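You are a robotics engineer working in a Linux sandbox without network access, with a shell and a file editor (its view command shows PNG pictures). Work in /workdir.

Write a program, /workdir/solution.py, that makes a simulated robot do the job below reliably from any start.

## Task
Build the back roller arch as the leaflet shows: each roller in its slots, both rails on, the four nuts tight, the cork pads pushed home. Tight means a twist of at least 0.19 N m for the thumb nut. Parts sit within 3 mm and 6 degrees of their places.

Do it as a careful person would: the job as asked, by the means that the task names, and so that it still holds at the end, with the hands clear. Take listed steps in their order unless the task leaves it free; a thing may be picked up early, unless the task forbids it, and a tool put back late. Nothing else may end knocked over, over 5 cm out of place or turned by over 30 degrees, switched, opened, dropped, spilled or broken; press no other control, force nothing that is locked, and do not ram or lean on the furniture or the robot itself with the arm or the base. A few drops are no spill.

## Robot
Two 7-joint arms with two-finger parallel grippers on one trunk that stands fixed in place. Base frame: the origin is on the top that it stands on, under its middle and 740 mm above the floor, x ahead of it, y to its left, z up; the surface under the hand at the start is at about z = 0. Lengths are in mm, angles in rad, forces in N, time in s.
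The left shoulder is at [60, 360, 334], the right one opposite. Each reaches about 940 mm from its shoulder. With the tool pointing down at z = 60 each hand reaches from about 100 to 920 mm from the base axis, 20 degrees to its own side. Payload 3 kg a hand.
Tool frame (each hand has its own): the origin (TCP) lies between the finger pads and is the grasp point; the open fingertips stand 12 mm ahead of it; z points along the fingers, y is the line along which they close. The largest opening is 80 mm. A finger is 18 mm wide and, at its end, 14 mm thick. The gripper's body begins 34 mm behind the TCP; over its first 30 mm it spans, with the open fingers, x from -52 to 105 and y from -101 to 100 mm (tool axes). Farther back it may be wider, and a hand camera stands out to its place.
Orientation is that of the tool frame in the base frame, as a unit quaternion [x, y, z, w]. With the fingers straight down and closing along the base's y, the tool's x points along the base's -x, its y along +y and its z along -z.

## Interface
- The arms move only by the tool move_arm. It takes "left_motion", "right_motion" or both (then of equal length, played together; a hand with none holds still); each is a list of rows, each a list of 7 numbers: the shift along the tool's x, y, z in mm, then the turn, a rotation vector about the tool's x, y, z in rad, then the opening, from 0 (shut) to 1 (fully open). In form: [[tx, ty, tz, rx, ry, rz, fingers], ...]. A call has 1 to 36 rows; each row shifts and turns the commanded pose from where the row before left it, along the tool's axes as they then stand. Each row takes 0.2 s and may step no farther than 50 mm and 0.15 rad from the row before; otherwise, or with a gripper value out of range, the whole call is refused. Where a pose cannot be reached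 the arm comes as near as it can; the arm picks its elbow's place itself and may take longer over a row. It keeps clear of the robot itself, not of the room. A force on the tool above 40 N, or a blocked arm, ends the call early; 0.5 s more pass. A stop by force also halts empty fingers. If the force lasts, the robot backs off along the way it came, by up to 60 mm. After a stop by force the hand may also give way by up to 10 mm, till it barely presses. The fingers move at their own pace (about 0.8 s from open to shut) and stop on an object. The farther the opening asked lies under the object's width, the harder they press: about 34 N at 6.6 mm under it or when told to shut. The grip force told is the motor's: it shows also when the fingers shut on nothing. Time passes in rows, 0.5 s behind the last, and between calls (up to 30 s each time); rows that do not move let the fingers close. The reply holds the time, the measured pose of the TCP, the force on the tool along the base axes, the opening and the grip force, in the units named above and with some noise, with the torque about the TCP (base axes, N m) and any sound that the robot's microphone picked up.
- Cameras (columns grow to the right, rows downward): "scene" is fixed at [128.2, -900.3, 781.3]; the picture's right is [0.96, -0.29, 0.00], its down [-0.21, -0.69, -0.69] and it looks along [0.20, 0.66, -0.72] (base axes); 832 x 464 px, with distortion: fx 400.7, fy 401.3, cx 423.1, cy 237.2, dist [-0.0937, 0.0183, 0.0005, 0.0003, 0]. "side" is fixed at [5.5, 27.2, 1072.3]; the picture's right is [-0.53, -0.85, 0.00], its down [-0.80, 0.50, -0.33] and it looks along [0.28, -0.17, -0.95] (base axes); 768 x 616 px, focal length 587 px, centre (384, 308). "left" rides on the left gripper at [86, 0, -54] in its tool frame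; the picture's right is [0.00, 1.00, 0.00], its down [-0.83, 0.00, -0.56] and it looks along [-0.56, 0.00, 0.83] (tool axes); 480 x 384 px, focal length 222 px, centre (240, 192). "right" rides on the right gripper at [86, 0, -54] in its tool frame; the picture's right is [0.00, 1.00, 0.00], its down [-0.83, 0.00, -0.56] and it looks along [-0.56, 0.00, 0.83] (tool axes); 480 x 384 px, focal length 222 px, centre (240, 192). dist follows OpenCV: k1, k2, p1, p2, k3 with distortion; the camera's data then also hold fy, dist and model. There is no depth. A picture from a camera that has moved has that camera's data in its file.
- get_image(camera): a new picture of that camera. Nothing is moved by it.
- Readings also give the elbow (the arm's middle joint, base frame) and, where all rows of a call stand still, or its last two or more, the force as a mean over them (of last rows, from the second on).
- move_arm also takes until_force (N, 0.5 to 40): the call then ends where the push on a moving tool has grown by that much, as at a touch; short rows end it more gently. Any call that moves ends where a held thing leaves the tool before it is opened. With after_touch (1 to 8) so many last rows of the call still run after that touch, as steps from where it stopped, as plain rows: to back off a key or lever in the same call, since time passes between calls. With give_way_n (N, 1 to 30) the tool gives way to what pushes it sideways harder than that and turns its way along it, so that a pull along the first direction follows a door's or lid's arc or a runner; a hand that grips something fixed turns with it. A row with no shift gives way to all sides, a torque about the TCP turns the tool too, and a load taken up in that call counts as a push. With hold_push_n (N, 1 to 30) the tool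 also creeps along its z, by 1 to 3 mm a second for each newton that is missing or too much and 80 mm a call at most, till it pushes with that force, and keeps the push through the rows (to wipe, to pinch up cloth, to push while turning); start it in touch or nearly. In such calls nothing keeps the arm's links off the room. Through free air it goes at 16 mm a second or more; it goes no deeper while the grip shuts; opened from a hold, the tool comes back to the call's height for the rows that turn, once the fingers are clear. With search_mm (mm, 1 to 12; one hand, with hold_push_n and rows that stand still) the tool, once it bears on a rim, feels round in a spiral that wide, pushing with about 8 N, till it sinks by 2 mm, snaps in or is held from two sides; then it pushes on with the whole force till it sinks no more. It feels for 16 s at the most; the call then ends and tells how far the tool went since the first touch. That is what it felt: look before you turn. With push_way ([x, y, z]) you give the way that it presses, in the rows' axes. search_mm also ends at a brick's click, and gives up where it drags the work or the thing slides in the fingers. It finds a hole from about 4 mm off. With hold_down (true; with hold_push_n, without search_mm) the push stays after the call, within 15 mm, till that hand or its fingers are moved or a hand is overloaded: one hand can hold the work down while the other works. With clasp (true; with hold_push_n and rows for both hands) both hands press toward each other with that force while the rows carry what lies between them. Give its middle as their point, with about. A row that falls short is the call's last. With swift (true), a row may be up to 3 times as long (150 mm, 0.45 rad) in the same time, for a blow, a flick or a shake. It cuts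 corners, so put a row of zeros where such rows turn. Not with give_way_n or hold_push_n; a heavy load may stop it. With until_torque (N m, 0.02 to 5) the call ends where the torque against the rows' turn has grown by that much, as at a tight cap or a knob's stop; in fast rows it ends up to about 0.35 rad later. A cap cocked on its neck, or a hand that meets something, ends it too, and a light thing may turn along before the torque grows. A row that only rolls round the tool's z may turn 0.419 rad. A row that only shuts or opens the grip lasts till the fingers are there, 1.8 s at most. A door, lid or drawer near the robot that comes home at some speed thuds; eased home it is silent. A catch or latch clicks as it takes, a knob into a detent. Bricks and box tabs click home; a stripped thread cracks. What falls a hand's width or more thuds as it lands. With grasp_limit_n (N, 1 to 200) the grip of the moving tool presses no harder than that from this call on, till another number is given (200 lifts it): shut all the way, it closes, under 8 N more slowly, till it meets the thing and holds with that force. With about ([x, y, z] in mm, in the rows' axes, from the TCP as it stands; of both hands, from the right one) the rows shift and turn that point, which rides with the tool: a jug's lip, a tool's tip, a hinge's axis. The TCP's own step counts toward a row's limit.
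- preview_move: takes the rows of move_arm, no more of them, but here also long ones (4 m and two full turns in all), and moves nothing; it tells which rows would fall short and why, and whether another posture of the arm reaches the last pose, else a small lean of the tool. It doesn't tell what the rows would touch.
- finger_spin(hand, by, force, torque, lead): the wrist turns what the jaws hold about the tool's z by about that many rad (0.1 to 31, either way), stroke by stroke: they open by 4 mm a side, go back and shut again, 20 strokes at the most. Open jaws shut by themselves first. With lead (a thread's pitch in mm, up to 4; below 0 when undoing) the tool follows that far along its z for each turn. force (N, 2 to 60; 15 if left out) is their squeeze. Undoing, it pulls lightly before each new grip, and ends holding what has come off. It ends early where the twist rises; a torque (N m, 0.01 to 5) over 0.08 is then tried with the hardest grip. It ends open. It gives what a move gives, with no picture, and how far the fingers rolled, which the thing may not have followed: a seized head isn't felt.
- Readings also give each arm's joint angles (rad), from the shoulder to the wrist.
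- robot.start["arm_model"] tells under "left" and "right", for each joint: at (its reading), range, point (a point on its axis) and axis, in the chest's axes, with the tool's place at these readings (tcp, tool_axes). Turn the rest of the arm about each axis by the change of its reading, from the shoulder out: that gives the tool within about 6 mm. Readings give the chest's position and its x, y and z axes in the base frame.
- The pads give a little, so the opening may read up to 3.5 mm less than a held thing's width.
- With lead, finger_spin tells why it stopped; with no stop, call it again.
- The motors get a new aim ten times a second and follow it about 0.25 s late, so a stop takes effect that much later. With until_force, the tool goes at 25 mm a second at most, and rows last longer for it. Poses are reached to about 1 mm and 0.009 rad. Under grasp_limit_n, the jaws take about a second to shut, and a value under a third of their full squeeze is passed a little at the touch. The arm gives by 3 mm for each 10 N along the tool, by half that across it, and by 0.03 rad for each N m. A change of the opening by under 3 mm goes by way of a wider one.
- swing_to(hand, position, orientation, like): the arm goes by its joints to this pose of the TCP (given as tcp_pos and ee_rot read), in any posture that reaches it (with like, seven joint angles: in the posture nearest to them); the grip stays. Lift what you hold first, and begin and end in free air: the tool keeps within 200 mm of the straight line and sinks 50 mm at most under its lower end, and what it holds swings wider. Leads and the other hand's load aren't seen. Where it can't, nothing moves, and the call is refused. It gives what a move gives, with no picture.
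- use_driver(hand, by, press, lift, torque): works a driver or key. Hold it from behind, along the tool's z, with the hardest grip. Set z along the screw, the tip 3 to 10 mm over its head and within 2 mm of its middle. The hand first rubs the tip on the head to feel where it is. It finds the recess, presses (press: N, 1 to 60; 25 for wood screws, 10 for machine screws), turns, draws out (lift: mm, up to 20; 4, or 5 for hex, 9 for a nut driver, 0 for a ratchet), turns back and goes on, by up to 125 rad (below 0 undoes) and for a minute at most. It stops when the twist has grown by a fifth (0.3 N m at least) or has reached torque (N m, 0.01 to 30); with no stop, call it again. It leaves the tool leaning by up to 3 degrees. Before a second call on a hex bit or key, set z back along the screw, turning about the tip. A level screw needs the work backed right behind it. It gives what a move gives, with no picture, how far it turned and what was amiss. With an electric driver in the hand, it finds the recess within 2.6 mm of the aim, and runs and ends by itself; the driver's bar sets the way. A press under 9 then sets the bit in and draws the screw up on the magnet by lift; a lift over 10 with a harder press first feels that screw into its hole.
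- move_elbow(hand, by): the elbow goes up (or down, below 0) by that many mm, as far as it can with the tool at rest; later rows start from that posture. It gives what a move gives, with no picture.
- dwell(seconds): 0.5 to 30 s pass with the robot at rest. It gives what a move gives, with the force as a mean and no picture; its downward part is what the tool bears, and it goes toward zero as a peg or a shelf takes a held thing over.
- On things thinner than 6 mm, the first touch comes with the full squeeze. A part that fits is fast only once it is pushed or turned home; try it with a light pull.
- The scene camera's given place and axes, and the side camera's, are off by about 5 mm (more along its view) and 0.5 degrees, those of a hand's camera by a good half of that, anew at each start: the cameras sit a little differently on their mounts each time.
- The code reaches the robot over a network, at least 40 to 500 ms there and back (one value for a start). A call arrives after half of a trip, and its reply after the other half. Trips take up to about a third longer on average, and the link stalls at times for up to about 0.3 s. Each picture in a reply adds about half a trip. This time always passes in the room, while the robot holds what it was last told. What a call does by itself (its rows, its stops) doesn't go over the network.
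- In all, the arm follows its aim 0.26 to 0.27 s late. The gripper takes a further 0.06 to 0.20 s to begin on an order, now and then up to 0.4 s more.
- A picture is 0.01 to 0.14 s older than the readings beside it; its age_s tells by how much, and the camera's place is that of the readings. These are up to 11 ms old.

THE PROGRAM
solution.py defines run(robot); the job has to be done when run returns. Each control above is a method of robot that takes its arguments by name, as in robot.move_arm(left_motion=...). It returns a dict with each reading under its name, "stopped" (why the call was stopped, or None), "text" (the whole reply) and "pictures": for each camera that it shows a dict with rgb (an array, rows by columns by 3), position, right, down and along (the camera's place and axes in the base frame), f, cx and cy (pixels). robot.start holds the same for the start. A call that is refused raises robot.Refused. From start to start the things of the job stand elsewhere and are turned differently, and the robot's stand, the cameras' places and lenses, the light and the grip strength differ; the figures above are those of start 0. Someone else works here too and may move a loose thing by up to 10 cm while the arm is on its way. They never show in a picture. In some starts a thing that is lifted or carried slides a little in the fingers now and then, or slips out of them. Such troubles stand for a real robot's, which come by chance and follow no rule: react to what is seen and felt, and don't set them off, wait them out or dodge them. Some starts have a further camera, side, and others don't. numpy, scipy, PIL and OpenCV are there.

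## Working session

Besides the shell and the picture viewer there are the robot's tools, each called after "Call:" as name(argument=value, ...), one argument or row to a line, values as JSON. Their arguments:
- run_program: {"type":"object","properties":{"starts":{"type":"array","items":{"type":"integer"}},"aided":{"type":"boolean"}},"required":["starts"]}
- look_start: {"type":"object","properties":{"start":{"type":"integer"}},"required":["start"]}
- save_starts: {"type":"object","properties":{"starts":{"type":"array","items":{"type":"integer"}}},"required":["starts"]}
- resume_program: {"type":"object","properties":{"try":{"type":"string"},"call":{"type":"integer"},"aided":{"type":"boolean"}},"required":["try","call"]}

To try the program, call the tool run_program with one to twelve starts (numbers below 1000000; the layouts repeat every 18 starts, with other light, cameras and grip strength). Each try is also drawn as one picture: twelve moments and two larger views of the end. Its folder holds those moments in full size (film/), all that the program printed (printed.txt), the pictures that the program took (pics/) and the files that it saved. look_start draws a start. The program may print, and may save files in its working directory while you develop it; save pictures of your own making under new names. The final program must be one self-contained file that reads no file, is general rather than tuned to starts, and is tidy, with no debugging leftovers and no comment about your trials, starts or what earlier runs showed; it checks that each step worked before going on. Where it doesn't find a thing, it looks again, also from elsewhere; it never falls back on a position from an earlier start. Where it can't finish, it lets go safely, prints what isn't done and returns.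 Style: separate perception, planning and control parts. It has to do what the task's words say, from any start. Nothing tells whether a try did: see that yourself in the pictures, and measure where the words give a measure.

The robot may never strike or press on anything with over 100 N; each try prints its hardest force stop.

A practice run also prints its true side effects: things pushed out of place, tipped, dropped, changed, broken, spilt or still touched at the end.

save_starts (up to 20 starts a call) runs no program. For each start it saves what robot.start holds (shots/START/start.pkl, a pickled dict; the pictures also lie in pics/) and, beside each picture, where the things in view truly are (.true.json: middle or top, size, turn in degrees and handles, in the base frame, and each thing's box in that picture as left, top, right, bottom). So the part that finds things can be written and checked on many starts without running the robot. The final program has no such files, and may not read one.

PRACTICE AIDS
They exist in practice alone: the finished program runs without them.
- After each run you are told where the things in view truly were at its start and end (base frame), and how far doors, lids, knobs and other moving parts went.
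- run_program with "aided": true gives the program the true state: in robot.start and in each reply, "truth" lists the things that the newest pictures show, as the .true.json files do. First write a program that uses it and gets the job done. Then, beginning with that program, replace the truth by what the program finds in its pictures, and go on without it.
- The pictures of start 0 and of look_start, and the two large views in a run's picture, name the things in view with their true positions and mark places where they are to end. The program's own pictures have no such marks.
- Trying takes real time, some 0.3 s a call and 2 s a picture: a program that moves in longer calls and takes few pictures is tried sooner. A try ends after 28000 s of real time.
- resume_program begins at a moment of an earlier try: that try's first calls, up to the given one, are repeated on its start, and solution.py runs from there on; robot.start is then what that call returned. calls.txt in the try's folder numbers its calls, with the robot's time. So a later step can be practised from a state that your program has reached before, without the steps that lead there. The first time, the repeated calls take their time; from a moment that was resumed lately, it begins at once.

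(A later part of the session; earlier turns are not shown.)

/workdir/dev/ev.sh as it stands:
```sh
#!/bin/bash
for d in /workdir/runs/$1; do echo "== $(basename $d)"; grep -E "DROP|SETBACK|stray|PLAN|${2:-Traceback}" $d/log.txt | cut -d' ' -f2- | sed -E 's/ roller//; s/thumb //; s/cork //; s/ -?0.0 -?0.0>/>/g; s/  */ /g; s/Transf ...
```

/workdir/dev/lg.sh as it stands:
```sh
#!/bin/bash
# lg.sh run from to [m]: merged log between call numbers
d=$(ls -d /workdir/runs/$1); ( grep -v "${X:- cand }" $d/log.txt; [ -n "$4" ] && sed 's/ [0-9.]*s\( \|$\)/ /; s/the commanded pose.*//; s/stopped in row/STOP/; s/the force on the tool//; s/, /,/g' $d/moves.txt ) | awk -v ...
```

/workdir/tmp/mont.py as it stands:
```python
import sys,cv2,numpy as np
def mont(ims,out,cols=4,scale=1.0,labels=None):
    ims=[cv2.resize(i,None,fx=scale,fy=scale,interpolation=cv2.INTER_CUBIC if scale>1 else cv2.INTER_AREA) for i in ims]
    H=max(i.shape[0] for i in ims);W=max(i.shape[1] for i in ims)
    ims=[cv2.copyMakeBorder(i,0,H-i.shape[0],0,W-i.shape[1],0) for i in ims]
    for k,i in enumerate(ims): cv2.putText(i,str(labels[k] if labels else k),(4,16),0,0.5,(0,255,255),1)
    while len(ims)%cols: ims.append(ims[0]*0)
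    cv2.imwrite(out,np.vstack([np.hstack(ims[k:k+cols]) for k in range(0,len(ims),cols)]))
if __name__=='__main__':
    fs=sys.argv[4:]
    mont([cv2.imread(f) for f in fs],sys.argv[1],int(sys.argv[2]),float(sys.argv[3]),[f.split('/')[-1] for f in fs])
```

Call:
run_program(
  starts=[102,104,106,110],
  aided=true,
)

```text
start 102: the program ran to its end; ended at 1339 s after 612 calls; force stops 0; side effects: none; picture: runs/028_start102/film.png
truly, at the start (base frame, mm): arch frame middle [357.0, -171.0, 37.0], turned -89.0 degrees; smooth roller middle [242.0, 152.0, 24.0], turned -52.0 degrees; ridged roller middle [510.0, 238.0, 18.0], turned 88.0 degrees; ball roller middle [295.0, -401.0, 24.0], turned -90.0 degrees; ridged roller middle [294.0, -456.0, 24.0], turned -90.0 degrees; ball roller middle [276.0, 108.0, 24.0], turned -52.0 degrees; ridged roller middle [194.0, -647.0, 18.0], turned 81.0 degrees; smooth roller middle [294.0, -512.0, 24.0], turned -90.0 degrees; curved rail middle [238.0, -169.0, 26.0], turned -87.0 degrees; cork pad middle [142.0, -138.0, 14.0], turned 177.0 degrees; curved rail middle [484.0, -188.0, 26.0], turned -89.0 degrees; cork pad middle [563.0, 149.0, 14.0], turned 16.0 degrees; thumb nut middle [473.0, -433.0, 8.0], turned -20.0 degrees; thumb nut middle [585.0, -439.0, 8.0], turned -89.0 degrees; thumb nut middle [409.0, -522.0, 8.0], turned 145.0 degrees; thumb nut middle [463.0, -519.0, 8.0], turned -100.0 degrees
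truly, at the end (base frame, mm): arch frame middle [357.0, -171.0, 37.0], turned -89.0 degrees; smooth roller middle [242.0, 152.0, 24.0], turned -52.0 degrees; ridged roller middle [510.0, 238.0, 18.0], turned 88.0 degrees; ball roller middle [295.0, -401.0, 24.0], turned -90.0 degrees; ridged roller middle [294.0, -456.0, 24.0], turned -90.0 degrees; ball roller middle [276.0, 108.0, 24.0], turned -52.0 degrees; ridged roller middle [194.0, -647.0, 18.0], turned 81.0 degrees; smooth roller middle [294.0, -512.0, 24.0], turned -90.0 degrees; curved rail middle [262.0, -168.0, 26.0], turned -88.0 degrees; cork pad middle [142.0, -138.0, 14.0], turned 177.0 degrees; curved rail middle [391.0, -168.0, 24.0], turned -89.0 degrees; cork pad middle [563.0, 149.0, 14.0], turned 16.0 degrees; thumb nut middle [473.0, -433.0, 8.0], turned -20.0 degrees; thumb nut middle [585.0, -439.0, 8.0], turned -89.0 degrees; thumb nut middle [409.0, -522.0, 8.0], turned 145.0 degrees; thumb nut middle [463.0, -519.0, 8.0], turned -100.0 degrees
Setback: a rail slipped out of the fingers.
Setback: a rail slipped out of the fingers.
Setback: no way was found to fetch a rail.
Setback: no way was found to fetch a rail.
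Setback: no way was found to fetch a rail.
Setback: no way was found to fetch a rail.
Setback: no way was found to fetch a rail.
Setback: no way was found to fetch a rail.
Setback: no way was found to fetch a rail.
Setback: no way was found to fetch a rail.
Setback: no way was found to fetch a rail.
Setback: no way was found to fetch a rail.
Not done: 2 x rail, 4 x thumb nut, 2 x cork pad.

start 104: the program ran to its end; ended at 2318 s after 1296 calls; force stops 1, the hardest at 40 N; side effects: ra nut10 on the floor; picture: runs/028_start104/film.png
truly, at the start (base frame, mm): arch frame middle [310.0, -180.0, 37.0], turned -79.0 degrees; smooth roller middle [401.0, 253.0, 18.0], turned -95.0 degrees; ridged roller middle [141.0, 153.0, 18.0], turned -17.0 degrees; ball roller middle [290.0, -420.0, 24.0], turned -90.0 degrees; ridged roller middle [290.0, -476.0, 24.0], turned -90.0 degrees; ball roller middle [295.0, 64.0, 24.0], turned -90.0 degrees; ridged roller middle [359.0, -657.0, 18.0], turned -113.0 degrees; smooth roller middle [291.0, -532.0, 24.0], turned -90.0 degrees; curved rail middle [140.0, -137.0, 26.0], turned -85.0 degrees; cork pad middle [462.0, 132.0, 14.0], turned -2.0 degrees; curved rail middle [451.0, -146.0, 26.0], turned -88.0 degrees; cork pad middle [568.0, 139.0, 14.0], turned -160.0 degrees; thumb nut middle [447.0, -565.0, 8.0], turned 138.0 degrees; thumb nut middle [402.0, -466.0, 8.0], turned -52.0 degrees; thumb nut middle [462.0, -434.0, 8.0], turned 163.0 degrees; thumb nut middle [494.0, -495.0, 8.0], turned -79.0 degrees
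truly, at the end (base frame, mm): arch frame middle [310.0, -180.0, 37.0], turned -79.0 degrees; smooth roller middle [401.0, 253.0, 18.0], turned -95.0 degrees; ridged roller middle [141.0, 153.0, 18.0], turned -17.0 degrees; ball roller middle [290.0, -420.0, 24.0], turned -90.0 degrees; ridged roller middle [290.0, -476.0, 24.0], turned -90.0 degrees; ball roller middle [295.0, 64.0, 24.0], turned -90.0 degrees; ridged roller middle [359.0, -657.0, 18.0], turned -113.0 degrees; smooth roller middle [291.0, -532.0, 24.0], turned -90.0 degrees; curved rail middle [375.0, -168.0, 56.0], turned -79.0 degrees; cork pad middle [462.0, 132.0, 14.0], turned -2.0 degrees; curved rail middle [246.0, -193.0, 56.0], turned -79.0 degrees; cork pad middle [568.0, 139.0, 14.0], turned -160.0 degrees; thumb nut middle [343.0, -4.0, 44.0], turned -112.0 degrees; thumb nut middle [214.0, -29.0, 44.0], turned 66.0 degrees; thumb nut middle [-1543.0, 581.0, -727.0], turned -28.0 degrees; thumb nut middle [406.0, -330.0, 44.0], turned -151.0 degrees
Setback: a rail slipped out of the fingers.
Setback: a rail slipped out of the fingers.
Setback: a thumb nut slipped out of the fingers.
Setback: a thumb nut slipped out of the fingers.
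Setback: a thumb nut slipped out of the fingers.
Setback: a thumb nut slipped out of the fingers.
Setback: a thumb nut was not found.
Setback: something has been moved.
Setback: a thumb nut could not be gripped.
Setback: a thumb nut was not found.
Setback: a thumb nut was not found.
Setback: a thumb nut was not found.
Setback: a thumb nut was not found.
Setback: a thumb nut was not found.
Setback: a thumb nut could not be gripped.
Setback: a thumb nut was not found.
Not done: 1 x thumb nut, 2 x cork pad.

start 106: the program ran to its end; ended at 2504 s after 1170 calls; force stops 0; side effects: none; picture: runs/028_start106/film.png
truly, at the start (base frame, mm): arch frame middle [331.0, -184.0, 37.0], turned -88.0 degrees; smooth roller middle [231.0, 106.0, 24.0], turned -98.0 degrees; ridged roller middle [77.0, -188.0, 18.0], turned 141.0 degrees; ball roller middle [301.0, -410.0, 24.0], turned -89.0 degrees; ridged roller middle [303.0, -466.0, 24.0], turned -89.0 degrees; ball roller middle [224.0, 50.0, 24.0], turned -98.0 degrees; ridged roller middle [212.0, -642.0, 18.0], turned -97.0 degrees; smooth roller middle [304.0, -522.0, 24.0], turned -89.0 degrees; curved rail middle [214.0, -181.0, 26.0], turned -92.0 degrees; cork pad middle [422.0, 86.0, 14.0], turned -110.0 degrees; curved rail middle [454.0, -200.0, 26.0], turned -88.0 degrees; cork pad middle [534.0, 186.0, 14.0], turned 162.0 degrees; thumb nut middle [443.0, -468.0, 8.0], turned -68.0 degrees; thumb nut middle [635.0, -422.0, 8.0], turned 95.0 degrees; thumb nut middle [418.0, -536.0, 8.0], turned 50.0 degrees; thumb nut middle [533.0, -484.0, 8.0], turned -165.0 degrees
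truly, at the end (base frame, mm): arch frame middle [331.0, -184.0, 37.0], turned -88.0 degrees; smooth roller middle [231.0, 106.0, 24.0], turned -98.0 degrees; ridged roller middle [77.0, -188.0, 18.0], turned 141.0 degrees; ball roller middle [301.0, -410.0, 24.0], turned -89.0 degrees; ridged roller middle [303.0, -466.0, 24.0], turned -89.0 degrees; ball roller middle [224.0, 50.0, 24.0], turned -98.0 degrees; ridged roller middle [212.0, -642.0, 18.0], turned -97.0 degrees; smooth roller middle [304.0, -522.0, 24.0], turned -89.0 degrees; curved rail middle [265.0, -187.0, 56.0], turned 92.0 degrees; cork pad middle [422.0, 86.0, 14.0], turned -110.0 degrees; curved rail middle [397.0, -183.0, 56.0], turned -88.0 degrees; cork pad middle [534.0, 186.0, 14.0], turned 162.0 degrees; thumb nut middle [403.0, -348.0, 44.0], turned -136.0 degrees; thumb nut middle [260.0, -20.0, 44.0], turned 8.0 degrees; thumb nut middle [391.0, -16.0, 44.0], turned 130.0 degrees; thumb nut middle [425.0, -225.0, 8.0], turned 81.0 degrees
Setback: a rail slipped out of the fingers.
Setback: a thumb nut slipped out of the fingers.
Setback: a thumb nut slipped out of the fingers.
Setback: a thumb nut slipped out of the fingers.
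Setback: a thumb nut slipped out of the fingers.
Setback: a thumb nut slipped out of the fingers.
Setback: no way was found to fetch a thumb nut.
Setback: no way was found to fetch a thumb nut.
Setback: something has been moved.
Setback: a thumb nut was not found.
Setback: no way was found to fetch a thumb nut.
Setback: no way was found to fetch a thumb nut.
Setback: no way was found to fetch a thumb nut.
Setback: no way was found to fetch a thumb nut.
Setback: no way was found to fetch a thumb nut.
Setback: no way was found to fetch a thumb nut.
Setback: no way was found to fetch a thumb nut.
Setback: no way was found to fetch a thumb nut.
Not done: 1 x thumb nut, 2 x cork pad.

start 110: the program ran to its end; ended at 2655 s after 1573 calls; force stops 0; side effects: none; picture: runs/028_start110/film.png
truly, at the start (base frame, mm): arch frame middle [326.0, 21.0, 37.0], turned -92.0 degrees; smooth roller middle [319.0, 313.0, 24.0], turned -91.0 degrees; ridged roller middle [339.0, 454.0, 18.0], turned 125.0 degrees; ball roller middle [273.0, -205.0, 24.0], turned -88.0 degrees; ridged roller middle [276.0, -261.0, 24.0], turned -88.0 degrees; ball roller middle [319.0, 256.0, 24.0], turned -91.0 degrees; ridged roller middle [408.0, -419.0, 18.0], turned 38.0 degrees; smooth roller middle [132.0, 80.0, 18.0], turned -161.0 degrees; curved rail middle [218.0, 20.0, 26.0], turned -90.0 degrees; cork pad middle [512.0, 323.0, 14.0], turned -67.0 degrees; curved rail middle [462.0, 30.0, 26.0], turned -96.0 degrees; cork pad middle [483.0, 420.0, 14.0], turned -64.0 degrees; thumb nut middle [394.0, -269.0, 8.0], turned 128.0 degrees; thumb nut middle [531.0, -332.0, 8.0], turned 150.0 degrees; thumb nut middle [463.0, -209.0, 8.0], turned 51.0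 degrees; thumb nut middle [551.0, -252.0, 8.0], turned -22.0 degrees
truly, at the end (base frame, mm): arch frame middle [325.0, 20.0, 37.0], turned -92.0 degrees; smooth roller middle [319.0, 313.0, 24.0], turned -91.0 degrees; ridged roller middle [339.0, 454.0, 18.0], turned 125.0 degrees; ball roller middle [273.0, -205.0, 24.0], turned -88.0 degrees; ridged roller middle [276.0, -261.0, 24.0], turned -88.0 degrees; ball roller middle [319.0, 256.0, 24.0], turned -91.0 degrees; ridged roller middle [408.0, -419.0, 18.0], turned 38.0 degrees; smooth roller middle [132.0, 80.0, 18.0], turned -161.0 degrees; curved rail middle [391.0, 17.0, 56.0], turned 88.0 degrees; cork pad middle [512.0, 323.0, 14.0], turned -67.0 degrees; curved rail middle [260.0, 22.0, 56.0], turned -92.0 degrees; cork pad middle [483.0, 420.0, 14.0], turned -64.0 degrees; thumb nut middle [398.0, 184.0, 44.0], turned -173.0 degrees; thumb nut middle [481.0, 4.0, 13.0], turned -33.0 degrees; thumb nut middle [253.0, -143.0, 44.0], turned 132.0 degrees; thumb nut middle [385.0, -148.0, 44.0], turned -30.0 degrees
Setback: a rail slipped out of the fingers.
Setback: a rail was not found.
Setback: a rail was not found.
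Setback: a rail was not found.
Setback: something has been moved.
Setback: a rail slipped out of the fingers.
Setback: a thumb nut slipped out of the fingers.
Setback: a thumb nut slipped out of the fingers.
Setback: a thumb nut slipped out of the fingers.
Setback: a thumb nut slipped out of the fingers.
Setback: no way was found to fetch a thumb nut.
Setback: no way was found to fetch a thumb nut.
Setback: no way was found to fetch a thumb nut.
Setback: no way was found to fetch a thumb nut.
Setback: no way was found to fetch a thumb nut.
Setback: no way was found to fetch a thumb nut.
Setback: no way was found to fetch a thumb nut.
Setback: no way was found to fetch a thumb nut.
Setback: no way was found to fetch a thumb nut.
Setback: no way was found to fetch a thumb nut.
Setback: no way was found to fetch a thumb nut.
Setback: no way was found to fetch a thumb nut.
Not done: 1 x thumb nut, 2 x cork pad.
```

```bash
cd /workdir && dev/ev.sh "028*102"; dev/ev.sh "028*104"
```

```text
== 028_start102
#51 PLAN rail<237 -169 0|-87> left <236 -147 54|-87> -> [ 0. 66.] <422 -148 96|-89> 4.19
#63 FORCED DROP rail <237 -147 130|-87 0 44>
#67 SETBACK a rail slipped
#84 stray rail<261 -167 0|-88> tilt 0.00 q0.61 s0.1 ERR [-0.2 0 0. ] yaw 0.0 tilt 0
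#84 PLAN rail<484 -187 0|-89> right <483 -209 53|91 -0 -11> -> [ 0. 66.] <422 -192 95|91 0 -11> 10.14
#96 FORCED DROP rail <433 -193 184|91 0 29>
#100 SETBACK a rail slipped
#115 stray rail<421 -214 36|98 6 61> tilt 118.26 q0.14 s1.2 ERR [ 8.1 -51 0.6] yaw 7.0 tilt 131
#124 stray rail<376 -148 52|-100 -4 -5> tilt 172.74 q0.15 s0.9 ERR [-17.8 17 2.6] yaw -11.7 tilt 131
#139 stray rail<404 -176 22|-88 1 0> tilt 1.52 q0.12 s0.6 ERR [13.8 -9 24.9] yaw 0.1 tilt 131
#150 stray rail<378 -108 65|-107 3 -1> tilt 176.20 q0.11 s1.0 ERR [-12.4 61 15.3] yaw -18.5 tilt 131
#186 stray rail<412 -197 41|97 6 49> tilt 129.96 q0.21 s0.9 ERR [ 1.9 -34 1.2] yaw 6.3 tilt 131
#195 stray rail<371 -160 52|-101> tilt 180.00 q0.23 s0.2 ERR [-19.9 7 2. ] yaw -12.5 tilt 131
#195 SETBACK no way was found to fetch a rail
#232 stray rail<419 -200 33|94 5 62> tilt 117.05 q0.21 s1.4 ERR [ 5.8 -35 -2.5] yaw 3.2 tilt 131
#241 stray rail<378 -149 58|-100 -6 -8> tilt 169.67 q0.21 s0.9 ERR [-17.2 16 9.3] yaw -11.2 tilt 131
#241 SETBACK no way was found to fetch a rail
#279 stray rail<426 -204 31|96 6 75> tilt 104.45 q0.23 s1.5 ERR [ 10.8 -39 1.2] yaw 5.1 tilt 131
#288 stray rail<425 -174 40|-86 1 99> tilt 99.48 q0.24 s1.5 ERR [ 8.5 -8. 12.3] yaw 2.4 tilt 131
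#288 SETBACK no way was found to fetch a rail
#325 stray rail<370 -171 48|104 0 -0> tilt 179.02 q0.18 s0.9 ERR [-19.8 -4. -1.3] yaw 13.3 tilt 131
#334 stray rail<411 -165 48|91 3 52> tilt 127.61 q0.31 s1.0 ERR [-0.5 1 8.5] yaw 0.1 tilt 131
#334 SETBACK no way was found to fetch a rail
#373 stray rail<377 -96 66|-107 0 -2> tilt 177.97 q0.11 s1.1 ERR [-14.1 71 17. ] yaw -18.3 tilt 131
#384 stray rail<363 -353 24|92 1 76> tilt 76.61 q0.11 s1.6 ERR [ -2.1 -183 6.2] yaw 1.2 tilt 131
#384 SETBACK no way was found to fetch a rail
#421 stray rail<412 -199 41|97 6 50> tilt 129.32 q0.23 s1.0 ERR [ 2.1 -36. 1.4] yaw 6.7 tilt 131
#430 stray rail<375 -170 56|-99 -6 -12> tilt 166.01 q0.30 s1.0 ERR [-21.2 -4 7.5] yaw -10.8 tilt 131
#430 SETBACK no way was found to fetch a rail
#467 stray rail<409 -144 41|85 -3 47> tilt 132.24 q0.24 s1.0 ERR [-0.2 26 0.2] yaw -5.1 tilt 131
#477 stray rail<-32 -878 50|-179 -7 -36> tilt 142.48 q0.06 s2.7 ERR [-297.5 -694 3.9] yaw -1.5 tilt 0
#477 SETBACK no way was found to fetch a rail
#513 stray rail<372 -171 48|104 -3 3> tilt 175.45 q0.19 s1.0 ERR [-20.5 -2 -1.2] yaw 13.4 tilt 131
#522 stray rail<377 -148 55|-100 -4 -5> tilt 172.96 q0.18 s0.8 ERR [-16.3 18 5.7] yaw -11.5 tilt 131
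#522 SETBACK no way was found to fetch a rail
#559 stray rail<409 -158 41|89 -1 48> tilt 131.90 q0.24 s0.6 ERR [-0.7 10. -0.3] yaw -2.0 tilt 131
#559 SETBACK no way was found to fetch a rail
#598 stray rail<412 -130 41|82 -6 50> tilt 129.38 q0.19 s1.1 ERR [ 1.9 42. 0.9] yaw -8.2 tilt 131
#610 stray rail<375 -132 68|-104 -6 -3> tilt 172.98 q0.19 s0.8 ERR [-17.2 33 18.5] yaw -15.2 tilt 131
#610 SETBACK no way was found to fetch a rail
== 028_start104
#50 PLAN rail<450 -146 0|-88> right <451 -168 51|91> -> [ 0. 66.] <378 -189 93|100> 2.14
#66 FORCED DROP rail <397 -185 183|98 0 -29>
#70 SETBACK a rail slipped
#85 stray rail<402 -162 0|-79> tilt 0.00 q0.81 s0.1 ERR [-0.1 -0 0. ] yaw 0.5 tilt 0
#85 PLAN rail<139 -137 0|-85> left <137 -115 54|-85> -> [ 0. 66.] <370 -146 96|-79> 2.63
#100 FORCED DROP rail <154 -119 129|-84 0 26>
#104 SETBACK a rail slipped
#119 stray rail<175 -134 0|-80> tilt 0.00 q0.87 s0.1 ERR [-0.4 0 0. ] yaw -0.1 tilt 0
#119 PLAN rail<175 -134 0|-80> left <171 -113 54|-80> -> [ 0. 66.] <370 -146 96|-79> 2.59
#155 PLAN nut<461 -434 0|-3> right <461 -434 13|-3> -> aside <600 -660 16|0> 20.68
#176 PLAN shove rail<402 -162 0|-79> right <382 -35 41|-169 -15 0> [ 29. -157. -0.] 0 15
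#202 stray rail<430 -319 0|-79> tilt 0.00 q0.65 s0.1 ERR [-0.5 -0 0. ] yaw 0.1 tilt 0
#202 PLAN rail<430 -319 0|-79> left <434 -341 54|-79> -> [ 0. -66.] <249 -215 96|-79> 6.47
#240 PLAN nut<494 -495 0|1> right <494 -495 13|1> -> [-166. 66.] <342 -5 59|131> 1.69
#256 FORCED DROP nut <443 -355 149|11 -0 -0>
#260 SETBACK a nut slipped
#275 stray nut<443 -354 0|99> tilt 0.00 q0.62 s0.1 ERR [-0.2 0 -0.4] yaw 0.0 tilt 0
#275 PLAN nut<447 -565 0|-0> right <447 -565 13|-0> -> [-166. 66.] <342 -5 59|131> 1.73
#347 PLAN nut<600 -660 0|0> right <600 -660 13|0> -> [-166. -66.] <212 -29 59|130> 1.90
#361 FORCED DROP nut <470 -454 181|31 -23 4>
#365 SETBACK a nut slipped
#384 stray nut<510 -416 15|-173> tilt 180.00 q0.71 s0.1 ERR [-0.1 -0 -0.5] yaw 0.0 tilt 180
#384 PLAN nut<402 -466 0|-7> right <402 -466 13|-7> -> [-166. -66.] <212 -29 59|130> 2.19
#456 PLAN nut<443 -354 0|99> right <443 -354 13|159> -> [166. 66.] <405 -330 59|100> 2.70
#527 PLAN rescue nut<510 -416 15|-173> right <508 -417 16|29 -34 0> 25.34
#538 PLAN nut<511 -416 64|-173> right None -> aside <509 -518 20|-90 48 0> 13.66
#566 stray nut<507 -520 12|-178 0 90> tilt 90.00 q0.56 s0.1 ERR [ 0.1 0. -0.1] yaw 0.0 tilt 90
#566 PLAN rescue nut<507 -520 12|-178 0 90> right <507 -509 15|-88 -20 0> 13.23
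#576 PLAN nut<506 -520 62|-178 0 90> right None -> aside <510 -511 19|-37 48 8> 10.81
#603 stray nut<513 -512 0|78> tilt 0.00 q0.56 s0.1 ERR [-0.4 -0 -0.4] yaw 0.0 tilt 0
#603 PLAN nut<513 -512 0|78> right <513 -512 13|78> -> aside <450 -150 16|-150> 7.34
#614 FORCED DROP nut <488 -562 101|78 1 0>
#618 SETBACK a nut slipped
#633 stray nut<486 -571 12|-9 0 90> tilt 90.00 q0.49 s0.1 ERR [-0.3 -0 -0.1] yaw 0.0 tilt 90
#633 PLAN nut<486 -571 12|-9 0 90> right <484 -587 20|-99 56 -0> -> aside <457 32 19|-165 -34 0> 11.87
#654 PLAN nut<450 30 0|0> left <450 30 13|0> -> [166. -66.] <276 -355 59|-79> 1.96
#672 FORCED DROP nut <291 -342 158|-75 0 -49>
#676 SETBACK a nut slipped
#685 stray nut<70 -273 14|9 0 68> tilt 68.08 q0.60 s9.1 ERR [-142.1 -251. -26.4] yaw 0.0 tilt 0
#685 stray nut<67 -431 14|-176 -0 70> tilt 109.07 q0.65 s9.9 ERR [-338.3 -108 -31.6] yaw 0.0 tilt 0
#692 stray nut<70 -273 14|9 0 68> tilt 68.08 q0.60 s9.1 ERR [-142.1 -251. -26.4] yaw 0.0 tilt 0
#692 stray nut<67 -431 14|-176 -0 70> tilt 109.07 q0.65 s9.9 ERR [-338.3 -108 -31.6] yaw 0.0 tilt 0
#729 stray nut<370 398 5|90 0 45> tilt 45.00 q0.34 s0.2 ERR [ 32.6 403. -33. ] yaw 0.0 tilt 0
#739 stray nut<364 611 0|93 -0 29> tilt 29.79 q0.02 s0.4 ERR [ 24.9 615 -37.5] yaw 0.0 tilt 0
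#739 SETBACK a nut was not found
#783 stray nut<369 532 7|130 -0 72> tilt 72.82 q0.02 s0.6 ERR [ 32.1 540 -34.6] yaw 0.0 tilt 0
#794 stray nut<370 399 3|79 0 36> tilt 35.95 q0.45 s0.3 ERR [ 31.7 402 -34.6] yaw 0.0 tilt 0
#794 PLAN nut<370 399 3|79 0 36> left <373 396 21|1 1 8> -> aside <300 607 19|-90 -34 0> 14.19
#801 SETBACK something has been moved
#823 stray nut<370 399 5|90 -0 45> tilt 45.00 q0.38 s0.1 ERR [ 32.4 403. -33. ] yaw 0.0 tilt 0
#861 stray nut<367 409 5|105 0 45> tilt 45.00 q0.30 s0.2 ERR [ 29.5 415. -33. ] yaw 0.0 tilt 0
#870 stray nut<367 399 8|90 -0 43> tilt 42.98 q0.46 s0.3 ERR [ 29.9 403 -30.4] yaw 0.0 tilt 0
#870 PLAN rescue nut<367 399 8|90 -0 43> left <374 399 16|0> 11.55
#879 SETBACK a nut could not be gripped
#889 stray nut<588 523 20|87 0 51> tilt 128.96 q0.30 s9.2 ERR [239.2 527 -28.7] yaw 0.0 tilt 0
#900 stray nut<370 398 5|90 0 45> tilt 45.00 q0.35 s0.2 ERR [ 32.6 402 -33. ] yaw 0.0 tilt 0
#962 stray nut<514 684 15|89 0 66> tilt 114.03 q0.35 s10.0 ERR [164.5 688 -32. ] yaw 0.0 tilt 0
#972 SETBACK a nut was not found
#1010 stray nut<379 557 12|-20 -0 90> tilt 90.00 q0.04 s0.4 ERR [ 33.4 554. -31.1] yaw 0.0 tilt 0
#1012 stray nut<65 289 16|-159 -0 68> tilt 111.52 q0.77 s9.9 ERR [-146.3 311 -29.8] yaw 0.0 tilt 0
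#1012 SETBACK a nut was not found
#1048 stray nut<138 128 49|110 -0 7> tilt 172.12 q0.10 s0.4 ERR [-76.2 157 -2.3] yaw 0.0 tilt 0
#1050 stray nut<522 654 20|90 -0 58> tilt 121.41 q0.28 s9.6 ERR [173.3 658 -27.7] yaw 0.0 tilt 0
#1050 SETBACK a nut was not found
#1087 stray nut<367 408 5|106 -0 45> tilt 45.00 q0.30 s0.2 ERR [ 29.7 413 -33. ] yaw 0.0 tilt 0
#1097 stray nut<359 481 21|76 0 20> tilt 159.69 q0.00 s0.4 ERR [ 14.2 485 -29.4] yaw 0.0 tilt 0
#1097 SETBACK a nut was not found
#1136 stray nut<556 670 20|83 0 24> tilt 155.40 q0.28 s9.2 ERR [210.4 674 -30.8] yaw 0.0 tilt 0
#1136 SETBACK a nut was not found
#1173 stray nut<370 398 5|90 -0 45> tilt 45.00 q0.38 s0.2 ERR [ 33. 402.8 -33. ] yaw 0.0 tilt 0
#1173 PLAN rescue nut<370 398 5|90 -0 45> left <377 398 13|0> 11.87
#1181 SETBACK a nut could not be gripped
#1294 SETBACK a nut was not found
```

View /workdir/runs/028_start102/film.png

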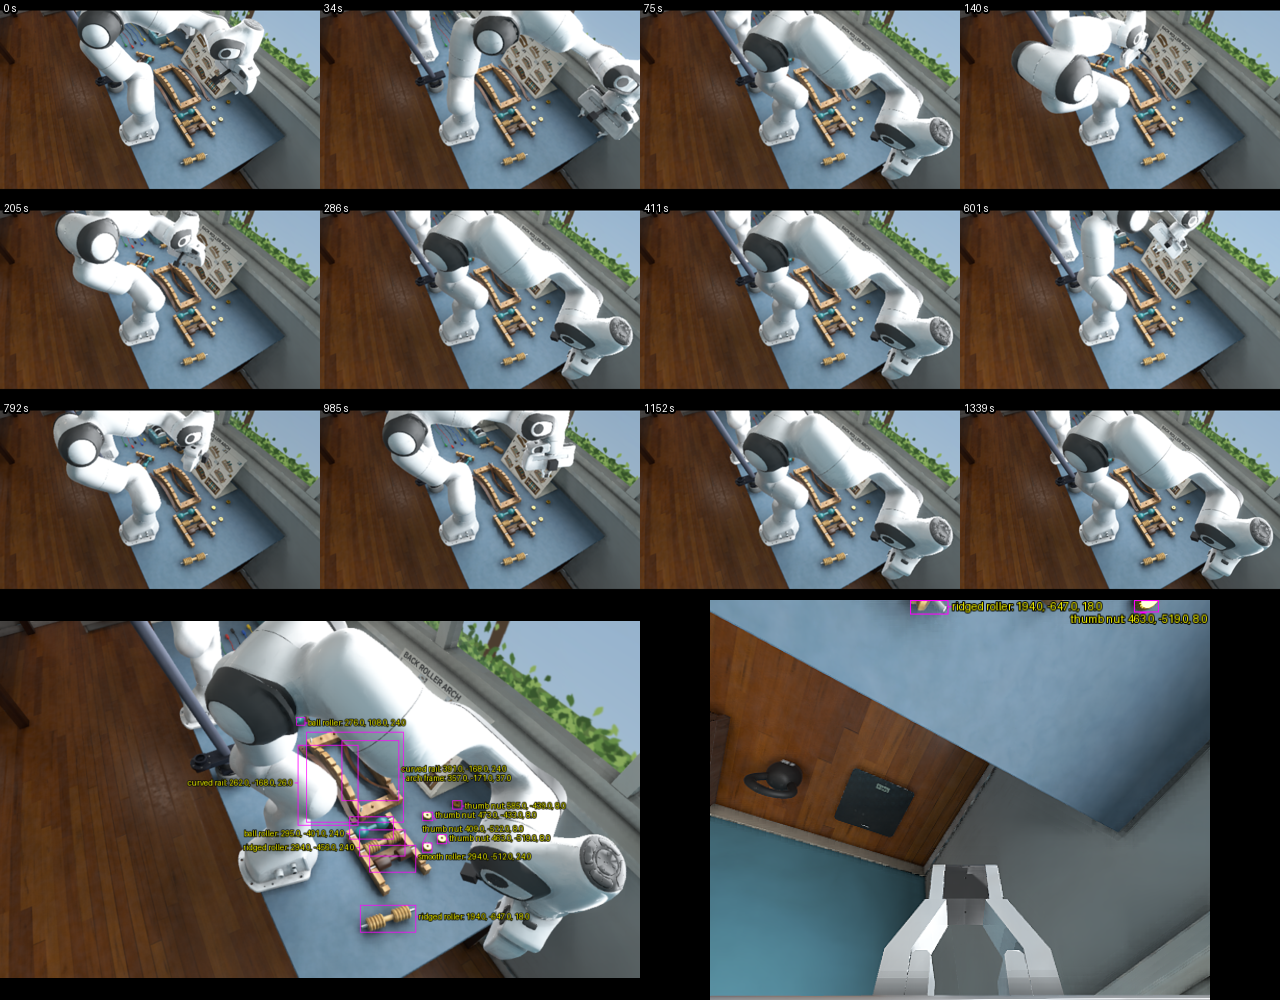

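```bash
cd /workdir && dev/ev.sh "028*106" | grep -v "s[0-9]\+\.[0-9] ERR.*tilt 0$" | head -48; dev/ev.sh "028*110" | head -62
```

```text
== 028_start106
#51 PLAN rail<454 -199 0|-88> right <454 -221 54|91> -> [ 0. 66.] <398 -203 96|92> 2.77
#90 PLAN rail<213 -180 0|87> left <212 -202 53|-92 -0 6> -> [ 0. -66.] <266 -208 95|-87 -0 6> 4.82
#104 FORCED DROP rail <211 -201 149|-92 0 -22>
#108 SETBACK a rail slipped
#123 stray rail<216 -182 9|-96 -0 90> tilt 90.00 q0.68 s0.1 ERR [-0. 0.5 -0. ] yaw 0.4 tilt 90
#123 PLAN rescue rail<216 -182 9|-96 -0 90> left <196 -88 21|-117 -20 10> 19.90
#134 PLAN handover left <285 45 331|-39 -13 -42> <354 -45 308|138 -15 -41> 11.09
#149 PLAN rail<359 9 279|-36 15 51> right None -> [ 0. -66.] <265 -164 93|-87> 4.46
#176 PLAN nut<533 -484 -0|-0> right <533 -484 13|-0> -> [-166. 66.] <390 -15 59|122> 1.65
#192 FORCED DROP nut <521 -272 215|35 0 20>
#196 SETBACK a nut slipped
#204 PLAN nut<443 -468 -0|-2> right <443 -468 13|-2> -> [-166. 66.] <390 -15 59|122> 1.65
#217 FORCED DROP nut <413 -295 154|24 0 48>
#221 SETBACK a nut slipped
#238 stray nut<465 -393 15|100> tilt 180.00 q0.66 s0.1 ERR [-0.2 -0 -0.5] yaw 0.0 tilt 180
#238 PLAN nut<418 -536 -0|-0> right <418 -536 13|-0> -> [-166. 66.] <390 -15 59|122> 2.04
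#250 SETBACK a nut slipped
#265 PLAN nut<418 -537 0|49> right <418 -537 13|154> -> [-166. 66.] <390 -15 59|122> 2.08
#276 FORCED DROP nut <418 -537 63|154 -0 -0>
#280 SETBACK a nut slipped
#322 PLAN nut<418 -537 0|23> right <418 -537 13|23> -> [-166. 66.] <390 -15 59|122> 1.84
#393 PLAN nut<635 -421 0|-0> right <629 -427 16|-135 40 -0> -> aside <360 231 19|-90 40 0> 13.70
#416 PLAN nut<360 240 0|0> left <360 240 13|0> -> [-166. -66.] <258 -21 59|-87> 1.66
#432 FORCED DROP nut <266 -12 160|-84 0 0>
#436 SETBACK a nut slipped
#451 stray nut<316 58 12|74 0 90> tilt 90.00 q0.56 s0.1 ERR [ 0.5 -0 -0.1] yaw 0.0 tilt 90
#451 PLAN rescue nut<316 58 12|74 0 90> left <327 55 15|164 -20 0> 13.38
#462 PLAN nut<315 58 62|74 0 90> left None -> aside <420 208 19|-60 48 -0> 10.98
#489 PLAN nut<422 205 0|137> left <422 205 13|92> -> [-166. -66.] <258 -21 59|-87> 1.91
#560 PLAN rescue nut<466 -393 15|99> right <466 -395 16|104 -34 0> 24.96
#571 PLAN nut<466 -393 65|99> right None -> aside <479 -458 19|-90 48 -0> 15.17
#598 stray nut<479 -459 12|-179 -0 90> tilt 90.00 q0.56 s0.1 ERR [-0. -0.3 -0] yaw 0.0 tilt 90
#598 PLAN rescue nut<479 -459 12|-179 -0 90> right <478 -448 15|-89 -20 0> 13.31
#608 PLAN nut<478 -458 61|-179 -0 90> right None -> aside <481 -450 19|-30 48 0> 10.75
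#636 PLAN nut<484 -452 0|49> right <484 -452 13|49> -> [166. 66.] <402 -347 59|-87> 1.73
#706 SETBACK no way was found to fetch a nut
#771 PLAN nut<371 399 1|77 0 21> right <369 397 19|0 -13 5> -> aside <425 174 19|135 -34 0> 13.39
#780 SETBACK something has been moved
#880 SETBACK a nut was not found
#909 SETBACK no way was found to fetch a nut
#1058 SETBACK no way was found to fetch a nut
== 028_start110
#50 PLAN rail<462 30 0|84> right <460 8 51|84> -> [ 0. -66.] <391 -3 93|88> 2.41
#66 FORCED DROP rail <435 5 161|85 0 0>
#70 SETBACK a rail slipped
#90 stray rail<413 26 11|-90 3 3> tilt 4.91 q0.30 s0.6 ERR [-7.7 -1 9.7] yaw 4.7 tilt 21
#102 stray rail<446 207 58|-102 -1 -1> tilt 177.99 q0.17 s0.8 ERR [ 25.7 180 4.3] yaw -7.1 tilt 21
#117 stray rail<445 208 53|-101 -6 -0> tilt 173.82 q0.13 s0.8 ERR [ 24.8 179 -0.1] yaw -6.6 tilt 21
#129 stray rail<414 23 0|-90 1 5> tilt 5.65 q0.30 s0.6 ERR [-7.9 -3 -1.7] yaw 4.2 tilt 21
#168 stray rail<420 49 89|-95 14 -7> tilt 163.59 q0.23 s0.6 ERR [-1.8 28 36.4] yaw -0.5 tilt 21
#179 stray rail<409 2 21|88 -4 -0> tilt 4.42 q0.22 s0.6 ERR [-10.4 -26 19.8] yaw 3.5 tilt 21
#179 PLAN rail<218 20 0|-90> right <215 42 53|-90 -0 21> -> [ 0. -66.] <393 -3 95|88 -0 21> 10.55
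#254 stray rail<405 7 26|79 7 -1> tilt 8.00 q0.23 s0.7 ERR [13.6 -6 -3.9] yaw -9.0 tilt 0
#265 stray rail<406 20 37|-90 5 -3> tilt 5.94 q0.31 s0.8 ERR [15.4 -0 7.1] yaw 1.5 tilt 0
#265 SETBACK a rail was not found
#304 stray rail<436 181 63|-101 -3 3> tilt 174.69 q0.19 s0.9 ERR [ 18. 152.8 9] yaw -6.6 tilt 21
#315 stray rail<356 -101 31|70 7 88> tilt 88.01 q0.23 s1.5 ERR [ -10.9 -128 -24. ] yaw -17.1 tilt 0
#315 SETBACK a rail was not found
#354 stray rail<405 70 22|74 5 -13> tilt 14.31 q0.15 s1.1 ERR [-20.3 47 20.1] yaw -10.5 tilt 21
#363 stray rail<362 122 45|106 -0 90> tilt 90.03 q0.24 s1.7 ERR [-32.1 102 17.2] yaw 21.0 tilt 21
#363 SETBACK a rail was not found
#398 stray rail<416 27 4|-91 0 9> tilt 9.76 q0.36 s0.8 ERR [-7.5 -0 1.6] yaw 3.7 tilt 21
#398 PLAN shove rail<416 27 4|-91 0 9> right <412 -110 41|178 -15 0> [ 4. 180. 0.] 0 24
#403 SETBACK something has been moved
#421 stray rail<448 232 57|-101 4 3> tilt 174.53 q0.15 s0.7 ERR [ 30.2 207 3.4] yaw -6.3 tilt 21
#430 stray rail<359 -36 44|72 8 91> tilt 91.34 q0.20 s1.6 ERR [ -7.3 -61 -12.2] yaw -15.1 tilt 0
#457 stray rail<411 25 35|-87 11 17> tilt 20.77 q0.23 s0.9 ERR [11.9 1 3.7] yaw 4.9 tilt 0
#496 stray rail<435 180 64|-101 -2 4> tilt 174.74 q0.16 s0.8 ERR [ 17.4 152 10.4] yaw -6.2 tilt 21
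#507 stray rail<428 25 3|85 -0 -20> tilt 20.93 q0.72 s0.6 ERR [-0.3 -0 0.1] yaw 0.0 tilt 21
#507 PLAN shove rail<428 25 3|85 -0 -20> right <413 -111 42|-5 30 -0> [ 16. 179. 0.] 0 25
#534 stray rail<442 195 0|85> tilt 0.00 q0.82 s0.1 ERR [-0.4 0 0. ] yaw 0.1 tilt 0
#534 PLAN rail<442 195 0|85> left <444 217 51|-94> -> [ 0. 66.] <260 44 92|-91> 2.31
#547 FORCED DROP rail <367 94 192|-93 -0 23>
#551 SETBACK a rail slipped
#566 stray rail<365 71 35|91 -7 63> tilt 115.97 q0.68 s0.5 ERR [ 0.2 -0 0.6] yaw 0.0 tilt 116
#566 PLAN rescue rail<365 71 35|91 -7 63> left <321 127 36|-109 -4 13> 18.67
#577 PLAN handover left <384 -6 337|17 -9 -51> <495 6 302|-166 -13 -50> 11.55
#591 PLAN rail<429 22 287|13 11 42> right None -> [ 0. 66.] <258 -37 89|88> 0.72
#618 PLAN nut<530 -332 0|1> right <530 -332 13|1> -> [166. -66.] <396 184 59|88> 1.59
#632 FORCED DROP nut <445 -286 115|1>
#636 SETBACK a nut slipped
#651 stray nut<445 -286 0|-3> tilt 0.00 q0.72 s0.1 ERR [ 0.1 0 -0.5] yaw 0.0 tilt 0
#651 PLAN nut<445 -286 0|-3> right <445 -286 13|-3> -> [166. -66.] <396 184 59|88> 1.62
#664 FORCED DROP nut <474 25 197|58 0 -31>
#668 SETBACK a nut slipped
#689 stray nut<486 89 12|-128 0 90> tilt 90.00 q0.50 s0.1 ERR [ 0. -0.2 -0] yaw 0.0 tilt 90
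#689 PLAN nut<463 -208 0|-2> right <463 -208 13|-2> -> [166. -66.] <396 184 59|88> 1.66
#704 FORCED DROP nut <470 -183 129|4 0 31>
#708 SETBACK a nut slipped
#725 stray nut<468 -174 0|-42> tilt 0.00 q0.67 s0.1 ERR [-0.1 -0 -0.4] yaw 0.0 tilt 0
#725 PLAN nut<468 -174 0|-42> right <468 -174 13|17> -> [166. -66.] <396 184 59|88> 1.64
#738 FORCED DROP nut <468 -174 129|18 0 24>
#742 SETBACK a nut slipped
#760 stray nut<486 -216 15|113> tilt 180.00 q0.67 s0.1 ERR [-0.1 0 -0.5] yaw 0.0 tilt 180
#788 PLAN nut<394 -268 0|7> right <394 -268 13|7> -> [166. -66.] <396 184 59|88> 1.95
#859 PLAN nut<551 -251 0|10> right <551 -251 13|70> -> [-166. -66.] <387 -147 59|88> 2.24
#931 PLAN rescue nut<487 -216 15|111> right <487 -219 16|100 -34 0> 24.99
#942 PLAN nut<487 -217 65|111> right None -> aside <514 -307 19|-60 48 0> 13.43
#968 stray nut<514 -308 12|-149 -0 90> tilt 90.00 q0.66 s0.1 ERR [ 0. 0.1 -0] yaw 0.0 tilt 90
#968 PLAN rescue nut<514 -308 12|-149 -0 90> left <509 -298 15|-59 -20 0> 18.08
#982 PLAN nut<514 -307 63|-149 0 90> left None -> aside <91 -149 19|-22 48 -8> 11.49
#1011 stray nut<95 -151 0|-141> tilt 0.00 q0.71 s0.1 ERR [ 0.1 0 -0.5] yaw 0.0 tilt 0
#1011 PLAN nut<95 -151 0|-141> left <95 -151 13|-141> -> [-166. 66.] <254 -144 59|88> 2.73
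```

```bash
cd /workdir && dev/ev.sh "028*110" | tail -n +63 | head -20; cat dev/t50.py; grep -n "def \|^class " dev/lib.py; dev/lg.sh "028*106" 196 204
```

```text
#1237 PLAN shove nut<487 89 12|-126 -0 90> left <472 131 21|-171 15 15> [ 14. -99. -0.] 0 33
#1272 stray nut<476 -1 12|147 0 90> tilt 90.00 q0.62 s0.1 ERR [-0.2 0 -0.1] yaw 0.0 tilt 90
#1272 SETBACK no way was found to fetch a nut
from lib import *
run,call,name=sys.argv[1],int(sys.argv[2]),sys.argv[3]
S=scene_at(run,call);arms=loadscene(0)[1];F={s:[] for s in SIDES};K=KIND[name]
cv2.imwrite('../tmp/m.png',topview(S,0.5,[b.cloud for b in S.loose(K)]))
for b in S.loose(K):
    P=PartPlanner(S,arms,F,b,S.free_seats(K));pr(b,P.room_around(b.pose))
    for n,f in (('direct',lambda:P.direct(b.pose)),('aside',P.aside),('rescue',lambda:P.rescue(b.pose)),('shove',P.shove)):
        t=time.time();p=f();pr('  ',n,p and p.cost,time.time()-t)
9:def _fmt(a):
16:def note(*a):
18:exec(open('/workdir/dev/trace.py').read().split('_TK =')[1].split('def note_plan')[0].join(['_TK =','']))
19:def pr(*a): print(*map(_fmt,a),flush=True)
20:def trace(run):
27:def truebody(t):
30:def truths(T):
37:def shots(T):
45:def mkviews(T,cams=None):
52:def overlay(v,bodies,sc=2):
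63:def loadscene(i):
66:def topview(S,sc=0.33,extra=()):
73:def scene_at(run,call):
86:def armsof(T):
88:def state_at(T,call):
93:def views_of(run,lo,hi,call=None):
#196 lost nut<519.2 -267.7 202.8|35.2 0.1 20.5>
#196 SETBACK a nut slipped out of the fingers
#203 trace nut [ 426.52 -226.05 10.96] 0.85
#203 trace nut [ 444.52 -466.05 10.96] 0.16
#204 stray nut<422.0 -224.0 1.9|62.5 0.0 13.1> tilt 13.14 q0.55 s0.9 ERR [-1.5 0.2 1.2]
#204 PLAN nut<443.3 -468.4 -0.0|-2.3> right <443.3 -468.4 13.5|-2.3> -> [-166. 66.] <390.4 -15.3 59.5|122.4> 1.65
```

```bash
cd /workdir/dev && python3 t50.py 028_start106 706 "thumb nut" && cp ../tmp/m.png ../tmp/m1.png && python3 t50.py 028_start110 1237 "thumb nut" && python3 -c "
import cv2,numpy as np
a=cv2.imread('../tmp/m1.png');b=cv2.imread('../tmp/m.png');cv2.imwrite('../tmp/m.png',np.vstack([a,b]));print(a.shape)"
```

```text
thumb nut<423.4 -224.4 1.9|64.3 0.0 13.1> 4.70
   direct None 0.67
   aside None 0.05
   rescue None 0.21
   shove None 1.31
thumb nut<487.3 89.6 12.9|-126.7 -0.0 90.0> 30.00
   direct None 0.62
   aside None 0.01
   rescue None 0.06
   shove 33.83 3.36
(420, 870, 3)
```

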